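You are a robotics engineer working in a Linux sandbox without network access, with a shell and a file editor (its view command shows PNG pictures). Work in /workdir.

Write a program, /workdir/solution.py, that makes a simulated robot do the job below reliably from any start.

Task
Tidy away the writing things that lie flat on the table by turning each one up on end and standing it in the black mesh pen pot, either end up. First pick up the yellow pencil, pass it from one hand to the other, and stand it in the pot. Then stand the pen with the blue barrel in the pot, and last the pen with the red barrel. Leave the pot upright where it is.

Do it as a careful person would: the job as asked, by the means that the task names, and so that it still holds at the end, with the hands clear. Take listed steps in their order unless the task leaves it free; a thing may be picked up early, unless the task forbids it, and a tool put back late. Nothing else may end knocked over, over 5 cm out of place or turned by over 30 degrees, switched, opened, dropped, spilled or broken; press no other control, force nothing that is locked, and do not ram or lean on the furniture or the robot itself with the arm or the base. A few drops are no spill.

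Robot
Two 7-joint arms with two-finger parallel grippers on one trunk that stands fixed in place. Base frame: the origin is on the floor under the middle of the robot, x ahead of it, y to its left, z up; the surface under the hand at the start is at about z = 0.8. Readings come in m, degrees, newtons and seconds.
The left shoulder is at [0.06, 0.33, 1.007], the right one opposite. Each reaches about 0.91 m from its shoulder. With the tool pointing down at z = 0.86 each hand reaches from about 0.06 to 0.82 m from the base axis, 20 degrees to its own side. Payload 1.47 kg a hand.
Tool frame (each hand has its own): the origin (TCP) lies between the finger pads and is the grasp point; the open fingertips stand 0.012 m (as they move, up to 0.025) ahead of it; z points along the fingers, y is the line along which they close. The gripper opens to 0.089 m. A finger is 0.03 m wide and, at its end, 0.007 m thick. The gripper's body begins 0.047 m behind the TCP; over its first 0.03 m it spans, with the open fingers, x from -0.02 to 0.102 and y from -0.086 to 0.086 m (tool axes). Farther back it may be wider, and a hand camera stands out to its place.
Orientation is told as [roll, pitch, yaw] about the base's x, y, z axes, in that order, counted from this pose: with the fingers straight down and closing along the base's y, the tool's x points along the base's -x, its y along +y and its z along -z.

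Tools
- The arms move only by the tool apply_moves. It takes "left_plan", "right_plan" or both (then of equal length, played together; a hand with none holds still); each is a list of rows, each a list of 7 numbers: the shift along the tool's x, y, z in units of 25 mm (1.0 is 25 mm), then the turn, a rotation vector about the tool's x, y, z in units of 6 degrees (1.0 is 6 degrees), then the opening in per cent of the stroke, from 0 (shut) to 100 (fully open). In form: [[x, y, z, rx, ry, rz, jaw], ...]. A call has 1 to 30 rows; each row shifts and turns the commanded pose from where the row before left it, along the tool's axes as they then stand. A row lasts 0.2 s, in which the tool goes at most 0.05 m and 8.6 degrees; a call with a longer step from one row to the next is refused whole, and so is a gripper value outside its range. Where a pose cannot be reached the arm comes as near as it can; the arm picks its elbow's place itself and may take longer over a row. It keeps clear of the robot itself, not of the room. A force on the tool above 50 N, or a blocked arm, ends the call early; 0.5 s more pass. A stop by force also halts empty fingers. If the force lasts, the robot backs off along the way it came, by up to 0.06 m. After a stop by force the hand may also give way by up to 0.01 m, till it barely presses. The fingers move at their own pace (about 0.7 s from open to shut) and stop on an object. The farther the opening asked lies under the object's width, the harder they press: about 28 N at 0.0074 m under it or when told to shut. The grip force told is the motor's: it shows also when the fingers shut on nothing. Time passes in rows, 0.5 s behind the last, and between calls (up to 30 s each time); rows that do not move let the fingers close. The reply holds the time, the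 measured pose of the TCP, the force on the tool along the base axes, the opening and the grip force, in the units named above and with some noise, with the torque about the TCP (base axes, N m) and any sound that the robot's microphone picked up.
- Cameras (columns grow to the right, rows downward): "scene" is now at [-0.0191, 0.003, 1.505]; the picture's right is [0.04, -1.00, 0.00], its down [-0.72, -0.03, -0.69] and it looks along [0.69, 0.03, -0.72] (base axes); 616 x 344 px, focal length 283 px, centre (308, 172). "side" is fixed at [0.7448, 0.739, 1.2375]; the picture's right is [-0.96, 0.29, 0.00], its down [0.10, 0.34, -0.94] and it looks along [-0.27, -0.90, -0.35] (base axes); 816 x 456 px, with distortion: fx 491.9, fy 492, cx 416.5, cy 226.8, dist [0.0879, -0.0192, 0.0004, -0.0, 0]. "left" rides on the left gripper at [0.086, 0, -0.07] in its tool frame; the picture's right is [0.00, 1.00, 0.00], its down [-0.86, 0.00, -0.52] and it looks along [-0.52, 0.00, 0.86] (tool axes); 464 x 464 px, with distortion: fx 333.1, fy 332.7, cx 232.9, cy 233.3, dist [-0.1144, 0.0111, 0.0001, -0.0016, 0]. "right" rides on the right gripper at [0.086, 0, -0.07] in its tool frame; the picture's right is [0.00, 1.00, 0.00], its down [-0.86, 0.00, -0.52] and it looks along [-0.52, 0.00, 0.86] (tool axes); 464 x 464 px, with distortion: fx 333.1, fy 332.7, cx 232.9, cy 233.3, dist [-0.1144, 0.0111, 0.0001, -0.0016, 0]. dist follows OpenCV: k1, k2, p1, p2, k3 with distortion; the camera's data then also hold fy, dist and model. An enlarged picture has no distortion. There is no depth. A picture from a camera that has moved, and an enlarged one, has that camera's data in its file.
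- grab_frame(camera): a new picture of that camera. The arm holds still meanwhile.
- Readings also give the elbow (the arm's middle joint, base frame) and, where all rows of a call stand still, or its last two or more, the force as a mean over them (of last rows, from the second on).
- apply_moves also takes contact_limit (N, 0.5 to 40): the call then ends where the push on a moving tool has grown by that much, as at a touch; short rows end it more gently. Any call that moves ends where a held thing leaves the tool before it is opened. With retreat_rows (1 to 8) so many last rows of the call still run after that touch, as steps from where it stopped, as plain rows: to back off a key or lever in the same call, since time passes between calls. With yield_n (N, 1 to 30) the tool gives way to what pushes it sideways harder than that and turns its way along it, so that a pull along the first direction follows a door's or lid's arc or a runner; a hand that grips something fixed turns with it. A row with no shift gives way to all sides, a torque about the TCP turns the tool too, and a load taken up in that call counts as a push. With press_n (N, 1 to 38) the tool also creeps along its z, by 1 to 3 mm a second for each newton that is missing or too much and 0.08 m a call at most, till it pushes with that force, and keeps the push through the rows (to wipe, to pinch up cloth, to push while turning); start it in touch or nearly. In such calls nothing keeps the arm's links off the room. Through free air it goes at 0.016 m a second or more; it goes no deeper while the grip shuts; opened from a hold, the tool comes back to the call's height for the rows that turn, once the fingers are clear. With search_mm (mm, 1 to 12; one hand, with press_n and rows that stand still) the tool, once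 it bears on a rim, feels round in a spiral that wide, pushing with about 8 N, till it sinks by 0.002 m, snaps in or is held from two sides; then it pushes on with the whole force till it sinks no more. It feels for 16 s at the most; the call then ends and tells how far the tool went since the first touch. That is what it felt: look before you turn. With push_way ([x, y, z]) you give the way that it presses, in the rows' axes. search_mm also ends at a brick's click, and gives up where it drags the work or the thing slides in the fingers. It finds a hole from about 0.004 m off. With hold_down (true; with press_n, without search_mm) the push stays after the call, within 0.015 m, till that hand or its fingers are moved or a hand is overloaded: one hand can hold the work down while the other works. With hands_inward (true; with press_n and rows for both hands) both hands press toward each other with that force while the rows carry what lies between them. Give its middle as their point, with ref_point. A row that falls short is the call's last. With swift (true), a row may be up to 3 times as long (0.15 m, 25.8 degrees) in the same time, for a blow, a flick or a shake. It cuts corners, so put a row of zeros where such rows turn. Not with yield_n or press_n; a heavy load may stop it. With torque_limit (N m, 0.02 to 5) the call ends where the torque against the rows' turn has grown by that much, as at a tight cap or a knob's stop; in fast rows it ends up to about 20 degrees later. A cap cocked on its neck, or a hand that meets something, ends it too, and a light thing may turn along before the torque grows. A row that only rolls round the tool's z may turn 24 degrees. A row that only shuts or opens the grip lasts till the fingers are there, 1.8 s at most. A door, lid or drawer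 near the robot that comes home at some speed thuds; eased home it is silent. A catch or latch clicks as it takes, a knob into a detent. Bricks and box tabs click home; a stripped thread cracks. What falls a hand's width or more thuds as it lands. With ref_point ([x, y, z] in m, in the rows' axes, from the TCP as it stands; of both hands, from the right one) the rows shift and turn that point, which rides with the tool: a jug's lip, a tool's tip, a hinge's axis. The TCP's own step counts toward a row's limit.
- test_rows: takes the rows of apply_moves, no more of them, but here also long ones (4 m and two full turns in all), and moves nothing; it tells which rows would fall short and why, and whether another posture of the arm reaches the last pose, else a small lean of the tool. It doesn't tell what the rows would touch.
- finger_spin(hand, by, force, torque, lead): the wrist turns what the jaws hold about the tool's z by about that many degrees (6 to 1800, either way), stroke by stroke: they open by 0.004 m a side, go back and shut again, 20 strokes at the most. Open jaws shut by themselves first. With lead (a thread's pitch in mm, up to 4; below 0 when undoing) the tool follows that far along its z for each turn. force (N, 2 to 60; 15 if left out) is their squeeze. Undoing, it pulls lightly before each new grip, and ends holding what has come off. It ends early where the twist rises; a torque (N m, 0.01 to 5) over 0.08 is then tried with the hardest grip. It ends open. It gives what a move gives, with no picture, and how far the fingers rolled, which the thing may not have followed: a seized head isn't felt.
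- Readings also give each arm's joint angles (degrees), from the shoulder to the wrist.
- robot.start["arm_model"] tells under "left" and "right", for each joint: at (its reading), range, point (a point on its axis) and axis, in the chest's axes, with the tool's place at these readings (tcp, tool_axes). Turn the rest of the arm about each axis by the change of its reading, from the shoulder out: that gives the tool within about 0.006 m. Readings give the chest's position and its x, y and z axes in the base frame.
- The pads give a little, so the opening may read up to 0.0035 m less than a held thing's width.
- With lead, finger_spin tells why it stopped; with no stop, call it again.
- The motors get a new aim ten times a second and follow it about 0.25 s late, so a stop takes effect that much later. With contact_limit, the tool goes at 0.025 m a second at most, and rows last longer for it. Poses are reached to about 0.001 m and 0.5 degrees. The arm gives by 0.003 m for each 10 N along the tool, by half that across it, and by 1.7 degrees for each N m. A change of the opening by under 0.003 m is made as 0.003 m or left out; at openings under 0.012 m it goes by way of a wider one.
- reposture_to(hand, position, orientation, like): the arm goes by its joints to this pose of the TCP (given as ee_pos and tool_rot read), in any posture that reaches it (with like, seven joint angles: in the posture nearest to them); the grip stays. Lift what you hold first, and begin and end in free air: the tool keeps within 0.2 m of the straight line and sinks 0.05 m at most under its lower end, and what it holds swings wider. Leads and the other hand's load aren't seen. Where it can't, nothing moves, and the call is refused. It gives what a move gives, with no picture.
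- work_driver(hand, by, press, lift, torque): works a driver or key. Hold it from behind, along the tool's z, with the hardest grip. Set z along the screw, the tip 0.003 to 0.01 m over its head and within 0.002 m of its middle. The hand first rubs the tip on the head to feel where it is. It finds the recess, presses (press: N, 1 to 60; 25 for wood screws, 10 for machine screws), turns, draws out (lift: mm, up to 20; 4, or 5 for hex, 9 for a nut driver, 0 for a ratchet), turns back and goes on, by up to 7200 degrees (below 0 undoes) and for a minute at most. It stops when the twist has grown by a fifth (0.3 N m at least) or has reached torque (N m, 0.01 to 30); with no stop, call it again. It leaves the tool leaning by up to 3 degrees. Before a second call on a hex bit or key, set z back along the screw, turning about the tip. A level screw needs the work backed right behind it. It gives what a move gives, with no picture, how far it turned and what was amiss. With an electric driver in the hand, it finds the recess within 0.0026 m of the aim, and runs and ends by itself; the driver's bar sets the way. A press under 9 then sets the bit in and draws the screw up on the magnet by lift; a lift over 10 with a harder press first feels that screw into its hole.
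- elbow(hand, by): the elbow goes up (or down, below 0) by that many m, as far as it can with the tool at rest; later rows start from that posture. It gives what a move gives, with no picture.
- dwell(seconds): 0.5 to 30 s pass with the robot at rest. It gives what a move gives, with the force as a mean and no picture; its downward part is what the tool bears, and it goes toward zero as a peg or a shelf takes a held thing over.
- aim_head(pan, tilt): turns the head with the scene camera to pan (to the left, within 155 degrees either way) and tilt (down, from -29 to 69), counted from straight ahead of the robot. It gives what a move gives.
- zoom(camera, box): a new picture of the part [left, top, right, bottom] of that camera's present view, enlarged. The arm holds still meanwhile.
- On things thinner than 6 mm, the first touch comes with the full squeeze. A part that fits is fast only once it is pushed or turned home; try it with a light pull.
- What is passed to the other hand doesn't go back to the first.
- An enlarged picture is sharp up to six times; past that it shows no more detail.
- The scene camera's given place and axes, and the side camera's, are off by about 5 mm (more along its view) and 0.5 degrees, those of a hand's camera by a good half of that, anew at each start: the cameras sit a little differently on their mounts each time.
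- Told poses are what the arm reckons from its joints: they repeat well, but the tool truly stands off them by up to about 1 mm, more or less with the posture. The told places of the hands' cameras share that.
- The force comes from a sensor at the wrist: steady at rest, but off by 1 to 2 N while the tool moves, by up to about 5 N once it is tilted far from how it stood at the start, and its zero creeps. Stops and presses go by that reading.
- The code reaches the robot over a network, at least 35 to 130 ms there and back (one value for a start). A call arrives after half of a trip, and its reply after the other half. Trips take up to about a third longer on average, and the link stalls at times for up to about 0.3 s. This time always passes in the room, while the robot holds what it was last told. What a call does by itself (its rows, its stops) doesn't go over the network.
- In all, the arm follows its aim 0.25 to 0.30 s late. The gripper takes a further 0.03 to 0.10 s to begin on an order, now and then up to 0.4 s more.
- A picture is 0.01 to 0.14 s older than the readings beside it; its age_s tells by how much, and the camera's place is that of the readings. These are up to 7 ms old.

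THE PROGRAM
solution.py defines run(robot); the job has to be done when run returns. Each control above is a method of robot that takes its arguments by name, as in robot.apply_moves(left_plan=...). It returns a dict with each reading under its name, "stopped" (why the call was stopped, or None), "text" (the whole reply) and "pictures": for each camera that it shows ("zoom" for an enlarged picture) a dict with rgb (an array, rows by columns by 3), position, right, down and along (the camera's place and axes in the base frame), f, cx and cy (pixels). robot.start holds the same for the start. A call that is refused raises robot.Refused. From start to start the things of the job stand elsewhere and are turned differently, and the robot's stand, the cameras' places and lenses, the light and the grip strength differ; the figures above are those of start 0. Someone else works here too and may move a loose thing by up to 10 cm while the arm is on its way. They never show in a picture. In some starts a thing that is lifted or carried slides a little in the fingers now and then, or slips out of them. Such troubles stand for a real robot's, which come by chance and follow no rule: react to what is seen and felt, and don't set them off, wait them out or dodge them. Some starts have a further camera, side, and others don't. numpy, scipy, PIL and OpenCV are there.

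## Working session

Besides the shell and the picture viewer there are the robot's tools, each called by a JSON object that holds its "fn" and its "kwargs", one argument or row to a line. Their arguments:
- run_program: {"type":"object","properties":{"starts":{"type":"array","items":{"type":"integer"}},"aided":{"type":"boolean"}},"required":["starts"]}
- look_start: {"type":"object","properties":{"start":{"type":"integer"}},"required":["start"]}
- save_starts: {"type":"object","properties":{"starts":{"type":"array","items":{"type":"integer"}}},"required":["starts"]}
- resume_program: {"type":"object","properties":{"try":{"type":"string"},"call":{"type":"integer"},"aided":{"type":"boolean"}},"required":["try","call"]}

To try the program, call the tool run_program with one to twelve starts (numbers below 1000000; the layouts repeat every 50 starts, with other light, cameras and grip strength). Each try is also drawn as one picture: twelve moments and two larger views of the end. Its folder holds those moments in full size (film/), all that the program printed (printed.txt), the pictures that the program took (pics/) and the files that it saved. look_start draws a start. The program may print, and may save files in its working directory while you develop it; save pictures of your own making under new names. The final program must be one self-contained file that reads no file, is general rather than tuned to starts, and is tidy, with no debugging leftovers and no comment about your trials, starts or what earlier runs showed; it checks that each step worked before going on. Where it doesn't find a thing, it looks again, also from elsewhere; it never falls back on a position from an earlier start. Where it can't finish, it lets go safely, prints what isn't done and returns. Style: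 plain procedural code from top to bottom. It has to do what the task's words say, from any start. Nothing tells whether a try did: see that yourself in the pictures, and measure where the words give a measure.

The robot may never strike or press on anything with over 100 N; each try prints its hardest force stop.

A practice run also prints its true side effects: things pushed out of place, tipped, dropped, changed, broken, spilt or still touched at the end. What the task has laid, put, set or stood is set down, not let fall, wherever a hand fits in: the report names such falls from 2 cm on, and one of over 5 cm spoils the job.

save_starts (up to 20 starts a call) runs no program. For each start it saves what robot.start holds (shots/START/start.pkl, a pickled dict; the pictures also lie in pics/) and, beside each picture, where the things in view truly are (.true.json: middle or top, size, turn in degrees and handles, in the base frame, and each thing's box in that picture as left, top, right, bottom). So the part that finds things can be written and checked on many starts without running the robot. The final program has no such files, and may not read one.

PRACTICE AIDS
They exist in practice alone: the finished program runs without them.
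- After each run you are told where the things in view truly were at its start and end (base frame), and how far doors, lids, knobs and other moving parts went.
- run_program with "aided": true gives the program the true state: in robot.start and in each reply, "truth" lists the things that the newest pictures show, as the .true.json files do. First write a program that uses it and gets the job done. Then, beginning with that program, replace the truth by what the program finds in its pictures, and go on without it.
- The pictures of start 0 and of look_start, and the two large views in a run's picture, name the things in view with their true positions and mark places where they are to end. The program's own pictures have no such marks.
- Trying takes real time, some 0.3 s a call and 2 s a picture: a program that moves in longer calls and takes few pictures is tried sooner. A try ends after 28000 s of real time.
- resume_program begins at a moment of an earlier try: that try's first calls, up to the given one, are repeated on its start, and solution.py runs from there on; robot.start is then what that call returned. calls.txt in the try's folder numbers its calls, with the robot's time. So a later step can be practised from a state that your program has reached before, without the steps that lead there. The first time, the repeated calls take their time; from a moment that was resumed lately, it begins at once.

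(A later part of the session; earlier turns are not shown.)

```bash
cd /workdir && cat src/30_act.py; cat dev/wrap.py
```

```text
# ---------------------------------------------------------------- moving

def move(job, hand, stations, opening=None, step=0.035, rest=1, **options):
    """Lead a hand straight through (TCP, axes) stations. False if it was stopped, fell short or lost its load."""
    if opening is not None:
        job["opening"][hand] = opening
    jaw = 100 * job["opening"][hand] / STROKE
    tcp, tool = pose_of(job, hand)
    rows, aims = [], []
    for next_tcp, next_tool in stations:
        twist = Rotation.from_matrix(tool.T @ next_tool).as_rotvec(degrees=True)
        count = int(np.ceil(max(np.linalg.norm(next_tcp - tcp) / step, np.linalg.norm(twist) / 8) - 1e-6))
        for spot in np.linspace(tcp, next_tcp, count + 1)[1:]:
            rows.append([*((spot - tcp) @ tool / 0.025), *(twist / count / 6), jaw])
            tcp, tool = spot, tool @ Rotation.from_rotvec(twist / count, degrees=True).as_matrix()
            aims.append((tcp, tool))
    rows += [[0, 0, 0, 0, 0, 0, jaw]] * rest
    aims += [(tcp, tool)] * rest
    for first in range(0, len(rows), 30):
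        plan = np.array(rows[first:first + 30]).tolist()
        job["now"] = job["robot"].apply_moves(**{hand + "_plan": plan}, **options)
        if lost_load(job, hand) or job["now"]["stopped"] or not is_at(job, hand, *aims[first + len(plan) - 1], 0.02, 5):
            return False
    return True


def is_at(job, hand, tcp, tool, distance, angle):
    """Whether a hand stands within a distance and an angle of a pose."""
    return np.linalg.norm(pose_of(job, hand)[0] - tcp) < distance and turn_needed(job, hand, tool) < angle


def shift(job, hand, by, **options):
    tcp, tool = pose_of(job, hand)
    return move(job, hand, [(tcp + by, tool)], **options)


def set_fingers(job, hand, opening):
    move(job, hand, [], opening, rest=3)


def grips(job, hand, name):
    """Whether the fingers stand about as far apart as the stick is thick."""
    return -0.005 < job["now"][hand + "_gripper_width"] - 2 * STICKS[name]["radius"] < 0.007


def lost_load(job, hand):
    """Whether a stick has just slipped out of this hand, which is then noted as empty."""
    lost = hand in job["held"] and not grips(job, hand, job["held"][hand][0])
    if lost:
        print(f"The {job['held'].pop(hand)[0]} slipped out of the {hand} hand.")
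    return lost


def travel(job, hand, tcp, tool, opening=None):
    """Bring a hand to a pose, starting from a good posture. True if it got there."""
    return unwind(job, hand) and route(job, hand, tcp, tool, opening)


def unwind(job, hand):
    """If the shoulder has worked round toward its stop, take up the planned posture again in free air.

    False if the hand lost its load meanwhile."""
    tcp, tool = pose_of(job, hand)
    free = np.array([np.clip(tcp[0], 0.45, 0.52), tcp[1], max(tcp[2], TABLE_Z + 0.28)])
    (planned, like), _ = postures(job, hand, np.array([tcp, free]), np.array([tool, tool]))
    loaded = hand in job["held"]
    if not -120 < job["now"][hand + "_joint angles"][0] - planned[0] < 60 and route(job, hand, free, tool):
        orientation = Rotation.from_matrix(tool @ TOOL_DOWN).as_euler("xyz", degrees=True)
        try:
            job["now"] = job["robot"].reposture_to(hand=hand, position=free.tolist(),
                                                   orientation=orientation.tolist(), like=like.tolist())
        except job["robot"].Refused as refusal:
            print(f"The {hand} arm keeps its posture: {refusal}")
        lost_load(job, hand)
    return loaded == (hand in job["held"])


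def route(job, hand, tcp, tool, opening=None):
    """Bring a hand to a pose by a way that keeps clear of things. True if it got there.

    The fingers narrow before the way and widen after it. A pose that the hand did not get to
    is noted, so that later plans avoid it."""
    if opening is not None and opening < job["opening"][hand]:
        set_fingers(job, hand, opening)
    stations = plan_route(job, hand, tcp, tool)
    loaded = hand in job["held"]
    if stations:
        move(job, hand, stations)
    if loaded and hand not in job["held"]:
        return False
    note("arrive", np.linalg.norm(pose_of(job, hand)[0] - tcp), turn_needed(job, hand, tool), 0)
    if not is_at(job, hand, tcp, tool, 0.015, 4):
        job["missed"][hand].append((tcp, tool))
        return False
    if opening is not None and opening > job["opening"][hand]:
        set_fingers(job, hand, opening)
    return True


def park(job, hand):
    """Bring an empty hand high to its own side, out of the way, with its camera on the air over the pot."""
    home = np.array([0.56, SIDE[hand] * 0.55, TABLE_Z + 0.36])
    sight = unit(np.minimum(job["pot"], [0.85, 1, 1]) + (HOVER + 0.07) * UP - home)
    tool = stick_frames(unit(np.cross(sight, np.cross(sight, UP))), sight) @ turn("y", CAMERA_TILT)
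    tcp = home - tool @ CAMERA_PLACE
    if not is_at(job, hand, tcp, tool, 0.02, 3):
        travel(job, hand, tcp, tool, STROKE)


def feel_down(job, hand, tcp, tool, way_out=UP):
    """Lower the fingertips till they touch the table at this pose. False if they meet something else."""
    for height, step in ((0.014, 0.005), (0.003, 0.002), (-0.006, 0.001)):
        if not move(job, hand, [(tcp + height * way_out, tool)], step=step, contact_limit=3):
            break
    note("touch", pose_of(job, hand)[0] - tcp)
    return pose_of(job, hand)[0][2] - tcp[2] < 0.003


# ---------------------------------------------------------------- looking

def hand_view(job, hand, share=1.0):
    """A picture from a hand's camera: the middle of its view, so large a share of its width."""
    half = np.array(job["robot"].start["pictures"][hand]["rgb"].shape[1::-1]) / 2
    box = [int(edge) for edge in (*(half - share * half), *(half + share * half))]
    view = with_layers(job["robot"].zoom(camera=hand, box=box)["pictures"]["zoom"])
    view["position"] = view["position"] + pose_of(job, hand)[1] @ job["shift"][hand]
    return view


def scene_view(job, target, half_width):
    """An enlarged picture from the head that shows so much to each side of a point."""
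    scene = job["scene"]
    size = np.array(scene["rgb"].shape[1::-1])
    half = size * min(0.5, half_width * scene["f"] / ((target - scene["position"]) @ scene["along"]) / size[0])
    centre = np.clip(project(scene, target - job["shift"]["scene"]), half, size - half)
    box = [int(edge) for edge in (*(centre - half), *(centre + half))]
    view = with_layers(job["robot"].zoom(camera="scene", box=box)["pictures"]["zoom"])
    view["position"] = view["position"] + job["shift"]["scene"]
    return view


def bring_camera(job, target, hands=tuple(SIDE)):
    """Bring the camera of the hand that gets there best over a point. Returns that hand."""
    plan = cheapest([plan_view(job, hand, target) for hand in hands])
    park(job, OTHER[plan["hand"]])
    travel(job, plan["hand"], plan["tcp"], plan["tool"], STROKE)
    calibrate(job, plan["hand"])
    return plan["hand"]


def table_views(job):
    """Pictures of the table, one by one: from the head, again with the arms aside, then from the hands."""
    for arms_aside in (False, True):
        if arms_aside:
            park(job, "left")
            park(job, "right")
        for x, y in itertools.product((0.68, 0.42), (0.0, 0.28, -0.28)):
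            yield scene_view(job, np.array([x, y, TABLE_Z]), 0.32)
    for hand in ("right", "left"):
        for x, y in ((0.5, 0.05), (0.72, 0.05), (0.72, 0.35), (0.5, 0.35)):
            yield hand_view(job, bring_camera(job, np.array([x, SIDE[hand] * y, TABLE_Z + 0.05]), [hand]))


def calibrate(job, hand):
    """Find where an open hand's camera truly sits, unless an earlier picture has shown the fingers clearly."""
    if job["clearness"][hand] < 0.6:
        shift_found, clearness = camera_shift(hand_view(job, hand), *pose_of(job, hand))
        if clearness > job["clearness"][hand]:
            job["shift"][hand], job["clearness"][hand] = job["shift"][hand] + shift_found, clearness


def survey(job):
    """Line the hands' cameras up with the arms, and find the lid and the pot."""
    job["now"] = job["robot"].aim_head(pan=5, tilt=48)
    job["scene"] = job["robot"].grab_frame(camera="scene")["pictures"]["scene"]
    for hand in SIDE:
        calibrate(job, hand)
        park(job, hand)
    job["boxes"] = find_lid(scene_view(job, np.array([0.8, 0.0, TABLE_Z + 0.1]), 0.55))
    note("lid", job["boxes"])
    seek_pot(job)


def seek_pot(job):
    """Find the pot, and line the head's camera up by it. Returns the hand that is over it, and its picture."""
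    for view in table_views(job):
        rough = find_pot(view)
        if rough is None:
            continue
        job["pot"], target = rough, rough + POT_HEIGHT / 2 * UP
        from_head = find_pot(scene_view(job, target, 0.18), rough, 0.04)
        hand = bring_camera(job, target)
        from_above = hand_view(job, hand)
        pot = find_pot(from_above, rough, 0.12)
        if pot is None:
            continue
        job["pot"] = pot
        if from_head is not None and np.linalg.norm(pot - from_head) < 0.035:
            job["shift"]["scene"] = job["shift"]["scene"] + pot - from_head
            job["boxes"] = [box + pot - from_head for box in job["boxes"]]
        return hand, from_above
    raise RuntimeError("no upright pen pot was found")


def note_pot(job, pot):
    """Note the pot's place; what stands in it goes along."""
    job["standing"] = {name: (middle + pot - job["pot"], way) for name, (middle, way) in job["standing"].items()}
    job["pot"] = pot


def pot_has_moved(job, side_view):
    """Whether a picture from the parked hand clearly shows the pot at a new place, which is then noted."""
    pot = find_pot(side_view, job["pot"], 0.12, least=0.7)
    moved = pot is not None and np.linalg.norm(pot - job["pot"]) > 0.025
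    if moved:
        note_pot(job, pot)
    return moved


def look_into_pot(job, hands=tuple(SIDE)):
    """Note what stands in the pot, and how: seen from above by one hand, from afar by the other and the head."""
    hand = bring_camera(job, job["pot"] + 0.07 * UP, hands)
    from_above = hand_view(job, hand)
    pot = find_pot(from_above, job["pot"], 0.12)
    if pot is None:
        job["standing"] = {}
        hand, from_above = seek_pot(job)
    else:
        note_pot(job, pot)
    views = [from_above, hand_view(job, OTHER[hand], 0.55), scene_view(job, job["pot"] + 0.07 * UP, 0.18)]
    for view in views[1:]:
        pot = find_pot(view, job["pot"], 0.015)
        if pot is not None:
            view["position"] = view["position"] + job["pot"] - pot
    poses = {name: find_standing(views, name, job["pot"], 0.12 if name in job["standing"] else 0.33)
             for name in job["lifted"]}
    job["standing"] = {name: pose for name, pose in poses.items() if pose is not None}
    job["lying"] = {name: pose for name, pose in job["lying"].items() if name not in job["standing"]}


def locate(job, name):
    """Find a stick on the table, noting on the way where the others lie; failing that, in the pot."""
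    job["lying"].pop(name, None)
    if any(name in note_lying(job, view) for view in table_views(job)):
        return
    for hand in SIDE:
        look_into_pot(job, [hand])
        if name in job["standing"]:
            return
    raise RuntimeError(f"the {name} was not found")


def note_lying(job, view):
    """Note the sticks that a picture shows lying beside the pot; return their names."""
    poses = {name: find_lying(view, name) for name in STICKS if name not in job["standing"]}
    poses = {name: pose for name, pose in poses.items() if pose is not None
             and np.linalg.norm(stick_points(name, *pose) - job["pot"], axis=1).min() > POT_RADIUS - 0.003}
    job["lying"].update(poses)
    return list(poses)


def check_hold(job, hand, view, side_views=()):
    """Note how the stick now sits in the hand. False if it cannot be seen there."""
    held = find_held(view, job["as gripped"], *pose_of(job, hand), side_views)
    if held is not None:
        job["held"][hand] = held
    note("hold", hand)
    return held is not None


# ---------------------------------------------------------------- the steps of the job

def choose_pick(job, name, hands, tilt_costs):
    """A grip that serves for the next step; failing that, a way to bring the stick into the open.

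    A hand that has no tilt costs must not take the stick, but may draw it toward the other."""
    pose = job["lying"][name]
    pickers = [hand for hand in hands if hand in tilt_costs]
    plans = [plan_grasp(job, hand, name, *pose, tilt_costs[hand]) for hand in pickers]
    if all(plan["cost"] > DETOUR_COST for plan in plans):
        any_tilt = dict.fromkeys((-30, -15, 0, 15, 30, 45), 0.0)
        detours = [plan_grasp(job, hand, name, *pose, any_tilt, anyhow=True) for hand in pickers]
        detours += [plan_rake(job, hand, name, *pose, hand) for hand in pickers]
        plans += [{**plan, "cost": plan["cost"] + DETOUR_COST} for plan in detours]
    if all(np.isinf(plan["cost"]) for plan in plans):
        plans += [plan_rake(closer(job), hand, name, *pose, hand if hand in pickers else OTHER[hand]) for hand in hands]
    plan = cheapest(plans)
    note("pick", name, plan["hand"], plan["kind"], plan["cost"], plan["dbg"])
    return plan


def pick_up(job, name, hands, to_pass):
    """One try at lifting a stick. It may also end with the stick lying in a better place."""
    tilt_costs = standing_costs(job, hands, name)
    if to_pass:
        tilt_costs = {hand: {tilt: TILTS[tilt] + min(tilt_costs[OTHER[hand]].values()) for tilt in TILTS} for hand in hands}
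    plan = choose_pick(job, name, SIDE, tilt_costs)
    if not np.isfinite(plan["cost"]):
        raise RuntimeError(f"the {name} lies where no hand can get at it")
    hand = plan["hand"]
    park(job, OTHER[hand])
    for _ in range(4):
        if not travel(job, hand, plan["tcp"] + 0.06 * plan["way_out"], plan["tool"], plan["opening"]):
            return
        if name not in note_lying(job, hand_view(job, hand)):
            job["missed"][hand].append(pose_of(job, hand))
            if name in job["lifted"]:
                look_into_pot(job, [hand])
            return
        earlier, plan = plan, choose_pick(job, name, [hand], tilt_costs)
        if not np.isfinite(plan["cost"]):
            job["missed"][hand].append(pose_of(job, hand))
            return
        if np.linalg.norm(plan["tcp"] - earlier["tcp"]) < 0.015 and turn_needed(job, hand, plan["tool"]) < 8:
            break
    else:
        return
    move(job, hand, [(plan["tcp"] + 0.04 * plan["way_out"], plan["tool"])], plan["opening"], step=0.015)
    if not feel_down(job, hand, plan["tcp"], plan["tool"], plan["way_out"]):
        job["missed"][hand].append(pose_of(job, hand))
        shift(job, hand, 0.06 * plan["way_out"])
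        return
    if plan["kind"] == "rake":
        shift(job, hand, 0.0012 * UP)
        shift(job, hand, plan["stroke"], step=0.005, contact_limit=8)
        shift(job, hand, 0.06 * plan["way_out"])
        return
    shift(job, hand, 0.0006 * UP)
    set_fingers(job, hand, 0)
    if not grips(job, hand, name) or (plan["kind"] == "grip" and not
                                      find_held(hand_view(job, hand), plan["held"], *pose_of(job, hand))):
        job["missed"][hand].append(pose_of(job, hand))
        set_fingers(job, hand, plan["opening"])
        shift(job, hand, 0.06 * UP)
        return
    job["held"][hand] = job["as gripped"] = plan["held"]
    job["lifted"].add(name)
    del job["lying"][name]
    if shift(job, hand, 0.06 * UP, step=0.015) and plan["kind"] == "shift":
        lay_down(job, hand)


def lay_down(job, hand):
    """Lay the held stick on the table, in the open, and let go."""
    tcp, tool = plan_lay(job, hand)
    if travel(job, hand, tcp + 0.05 * UP, tool):
        feel_down(job, hand, tcp, tool)
        job["held"].pop(hand, None)
        set_fingers(job, hand, 0.03)
        shift(job, hand, 0.06 * UP)


def pass_over(job, giver):
    """Pass the held stick to the other hand. True once that hand alone has had it."""
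    taker = OTHER[giver]
    name = job["held"][giver][0]
    plan = plan_pass(job, giver, standing_costs(job, [taker], name)[taker]) if check_hold(job, giver, hand_view(job, giver)) else None
    if plan is None or not np.isfinite(plan["cost"]):
        lay_down(job, giver)
        return False
    note("pass", plan["cost"], plan["dbg"])

    def target():
        tcp, tool = pose_of(job, giver)
        _, middle, way = job["held"][giver]
        middle, way = tcp + tool @ middle, tool @ way
        return middle, way, *taking_pose(name, middle, way, tcp, tool, plan["tilt"])

    if not travel(job, giver, plan["tcp"], plan["tool"]):
        return False
    middle, way, tcp, tool = target()
    if not travel(job, taker, tcp - 0.06 * tool[:, 2], tool, TAKE_OPENING):
        return False
    if not check_hold(job, giver, hand_view(job, giver), [scene_view(job, middle, 0.14)]):
        return False
    middle, way, tcp, tool = target()
    move(job, taker, [(tcp - 0.04 * tool[:, 2], tool)])
    move(job, taker, [(tcp, tool)], step=0.005, contact_limit=5)
    set_fingers(job, taker, 0)
    if not grips(job, taker, name):
        shift(job, taker, -0.06 * tool[:, 2], opening=TAKE_OPENING)
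        return False
    job["as gripped"] = in_tool(name, middle, way, *pose_of(job, taker))
    job["held"] = {taker: job["as gripped"]}
    set_fingers(job, giver, TAKE_OPENING)
    shift(job, giver, -0.06 * pose_of(job, giver)[1][:, 2])
    if not lost_load(job, taker):
        job["passed"][name] = taker
    park(job, giver)
    return name in job["passed"]


def standing_pose(job, hand, plan):
    """The pose that puts the held stick, as it now sits in the hand, where the plan has it."""
    tilt, foot = long_part(job["held"][hand])
    tool = plan["frame"] @ turn("y", tilt)
    return job["pot"] + plan["spot"] - tool @ foot, tool


def bring_over_pot(job, hand):
    """Hang the held stick over the pot, till a picture shows both where the plan needs them. The plan, or None."""
    for arrivals in range(6):
        view, side_views = hand_view(job, hand), []
        if arrivals:
            side_views = [hand_view(job, OTHER[hand], 0.4), scene_view(job, job["pot"] + (HOVER + 0.07) * UP, 0.16)]
            if pot_has_moved(job, side_views[0]):
                lay_down(job, hand)
                return None
        if not check_hold(job, hand, view, side_views):
            return None
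        plan = plan_stand(job, hand, job["held"][hand])
        note("stand", plan["cost"], plan["dbg"])
        if not np.isfinite(plan["cost"]):
            return None
        tcp, tool = standing_pose(job, hand, plan)
        if arrivals and is_at(job, hand, tcp + HOVER * UP, tool, 0.012, 5):
            return plan
        if not travel(job, hand, tcp + HOVER * UP, tool):
            return None
    return None


def stand_in_pot(job, hand):
    """Lower the held stick into the pot and let go just over its floor. True if it was let go there."""
    plan = bring_over_pot(job, hand)
    if plan is None:
        return False
    tcp, tool = standing_pose(job, hand, plan)
    for height, step, limit in ((HOVER, 0.005, 4), (0.02, 0.005, 3), (0, 0.0015, 2)):
        if not move(job, hand, [(tcp + height * UP, tool)], step=step, contact_limit=limit):
            break
    moved = pot_has_moved(job, hand_view(job, OTHER[hand], 0.55))
    if moved or hand not in job["held"] or pose_of(job, hand)[0][2] > tcp[2] + 0.01:
        job["blocked"].append(plan["spot"])
        move(job, hand, [(tcp + HOVER * UP, tool)], step=0.01)
        if moved and hand in job["held"]:
            lay_down(job, hand)
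        return False
    note("release", hand)
    del job["held"][hand]
    set_fingers(job, hand, LET_GO)
    shift(job, hand, 0.012 * UP - 0.015 * tool[:, 2], step=0.005)
    shift(job, hand, 0.06 * UP - 0.04 * tool[:, 2], step=0.02)
    return True


def put_away(job, name):
    """Work on one stick, from whatever state it is in, till it is seen standing in the pot."""
    setbacks = 0
    for _ in range(30):
        hands = [job["passed"][name]] if name in job["passed"] else list(SIDE)
        to_pass = name == "pencil" and name not in job["passed"]
        holder = next(iter(job["held"]), None)
        if holder is None or lost_load(job, holder):
            setbacks = 0
            locate(job, name)
            if name in job["lying"]:
                pick_up(job, name, hands, to_pass)
        elif setbacks == 2:
            lay_down(job, holder)
            if not job["held"]:
                look_into_pot(job)
        elif to_pass:
            setbacks = 0 if pass_over(job, holder) else setbacks + 1
        else:
            stand_in_pot(job, holder)
            setbacks += 1
            if not job["held"]:
                look_into_pot(job)
        if name in job["standing"]:
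            return
    raise RuntimeError(f"the {name} would not go into the pot")


def let_go(job, hand):
    """Lay down what the hand holds; if it cannot get to a good place for that, lower it where it is."""
    lay_down(job, hand)
    if job["held"].pop(hand, None):
        shift(job, hand, (TABLE_Z - pose_of(job, hand)[0][2]) * UP, step=0.003, contact_limit=3)
        set_fingers(job, hand, 0.03)
        shift(job, hand, 0.06 * UP)


def run(robot):
    job = {"robot": robot, "now": robot.start, "arms": robot.start["arm_model"],
           "opening": dict.fromkeys(SIDE, STROKE), "clearness": dict.fromkeys(SIDE, 0.45),
           "shift": {camera: np.zeros(3) for camera in (*SIDE, "scene")},
           "pot": np.array([2.0, 0.0, TABLE_Z]), "boxes": [], "margin": BOX_MARGIN,
           "lying": {}, "standing": {}, "held": {}, "lifted": set(), "passed": {}, "blocked": [],
           "missed": {hand: [] for hand in SIDE}}
    note("job", job)
    try:
        survey(job)
        for name in 2 * list(STICKS):
            if name not in job["standing"]:
                job["blocked"], job["missed"] = [], {hand: [] for hand in SIDE}
                put_away(job, name)
    except (RuntimeError, robot.Refused) as trouble:
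        print(f"Cannot go on: {trouble}.")
    for hand in list(job["held"]):
        let_go(job, hand)
    for hand in SIDE:
        park(job, hand)
    left_over = [name for name in STICKS if name not in job["standing"]]
    print("Not in the pot: " + ", ".join(left_over) if left_over else "All three stand in the pot.")
    if "pencil" not in job["passed"]:
        print("The pencil was not passed from one hand to the other.")

# ======== development wrapper
import pickle, sys, time, traceback
np.set_printoptions(precision=4, suppress=True, linewidth=250)
DEV = {"truth": {}, "views": [], "calls": 0, "tt": {}}
NM = {'pencil': 'pencil', 'blue pen': 'blue ballpoint pen', 'red pen': 'red ballpoint pen'}
def _f(x):
    if isinstance(x, (float, np.floating)): return '%.4g' % round(float(x), 4)
    if isinstance(x, np.ndarray) and x.ndim: return '[' + ' '.join(_f(y) for y in x) + ']'
    if isinstance(x, (tuple, list)): return '(' + ' '.join(_f(y) for y in x) + ')'
    return str(x)
def note(*a):
    if a[0] == "job": DEV["job"] = a[1]; return
    job = DEV["job"]; T = DEV["truth"]; extra = ""
    if a[0] == "lying":
        if a[3] < 0.12: return
        t = T.get(NM[a[1]])
        if t: extra = "err " + _f(np.array([*((a[2][:2] - t['centre'][:2]) * 1000), (np.degrees(a[2][2]) - t['yaw'] + 180) % 360 - 180]).round(1))
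    if a[0] == "pot" and 'pen pot' in T: extra = "err " + _f(((a[1] - T['pen pot']['centre'][:2]) * 1000).round(1))
    if a[0] in ("hold", "release") and a[1] in job["held"]:
        n, m, w = job["held"][a[1]]; p, R = pose_of(job, a[1]); t = T.get(NM[n]); W = R @ w
        extra = f"tilt {long_part(job['held'][a[1]])[0]:.1f} mid {_f((m*1000).round(1))} elev {np.degrees(np.arcsin(W[2])):.1f}"
        if t: extra += f" TRUE mid {_f((((t['centre'] - p) @ R) * 1000).round(1))} tilt {t.get('tilt')} z {t.get('foot_top_z')}"
    if a[0] == "standing" and NM[a[1]] in T: extra = str({k: T[NM[a[1]]].get(k) for k in ('centre', 'yaw', 'tilt')})
    print("  #", *[_f(x) for x in a], extra)
class Spy:
    def __init__(s, r): s.r = r; s.start = r.start; s.Refused = r.Refused; s.see(r.start)
    def see(s, out):
        for t in out.get("truth") or []:
            old = DEV["truth"].get(t["name"]); DEV["truth"][t["name"]] = t
            if old and t["name"] in (*NM.values(), "pen pot") and old["centre"][2] < 0.86 and t["centre"][2] < 0.86 and np.linalg.norm(np.subtract(old["centre"], t["centre"])[:2]) > 0.008:
                print("  ! moved", t["name"], old["centre"], old.get("yaw"), "->", t["centre"], t.get("yaw"))
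    def __getattr__(s, k):
        def call(**kw):
            out = getattr(s.r, k)(**kw); DEV["calls"] += 1; s.see(out)
            who = [f.name for f in traceback.extract_stack()[:-1]][-4:]
            if k == "apply_moves":
                h = "left" if "left_plan" in kw else "right"; ex = ""
                held = DEV["job"]["held"].get(h)
                if held and NM[held[0]] in [t["name"] for t in out.get("truth") or []]:
                    p, R = pose_of({"now": out}, h); ex = "inhand " + _f((((DEV["truth"][NM[held[0]]]['centre'] - p) @ R) * 1000).round(0))
                print(DEV["calls"], out["t"], h[0], len(kw[h + "_plan"]), ">".join(w for w in who if w not in ("move", "put_away", "_run", "run")), out[h + "_ee_pos"], "w", out[h + "_gripper_width"], "F", out[h + "_contact_force"], "q", [round(x) for x in out[h + "_joint angles"]], ex, (out["stopped"] or "").replace("the force on the tool changed by as much as was asked", "TOUCH").split("; the commanded")[0][:150], [(a, b) for a, b in out.items() if "sound" in a or "short" in a or "heard" in a] or "")
            if k == "reposture_to": print("  # REPOSTURE", kw["hand"], np.round(DEV["job"]["now"][kw["hand"] + "_joint angles"]), np.round(out[kw["hand"] + "_joint angles"]), out["t"], out["stopped"])
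            if k == "zoom":
                job = DEV["job"]; pic = dict(out["pictures"]["zoom"]); pic["rgb"] = cv2.imencode(".png", pic["rgb"])[1]
                DEV["views"].append(dict(call=DEV["calls"], cam=kw["camera"], who=who, pic=pic, truth=dict(DEV["truth"]), seen=[t["name"] for t in out.get("truth") or []], now={a: b for a, b in job["now"].items() if a not in ("pictures", "truth")},
                    **{a: pickle.loads(pickle.dumps(job.get(a))) for a in ("as gripped", "shift", "held", "pot", "lying", "standing")}))
                print(DEV["calls"], "zoom", kw["camera"], "view", len(DEV["views"]) - 1, ">".join(who[-3:-1]))
            return out
        return call
_run = run
_print = print
LOG = open("log.txt", "w") if __name__ != "lib" else None
def print(*a):
    _print(*a, file=LOG, flush=True)
    if isinstance(a[0], str) and not a[0].startswith("  "): _print(*a)
def run(robot):
    try: _run(Spy(robot))
    except Exception: print(" ".join(l.strip() for l in traceback.format_exc().splitlines()[-7:] if "^^" not in l))
    pickle.dump(DEV["views"], open("views.pkl", "wb"))
```

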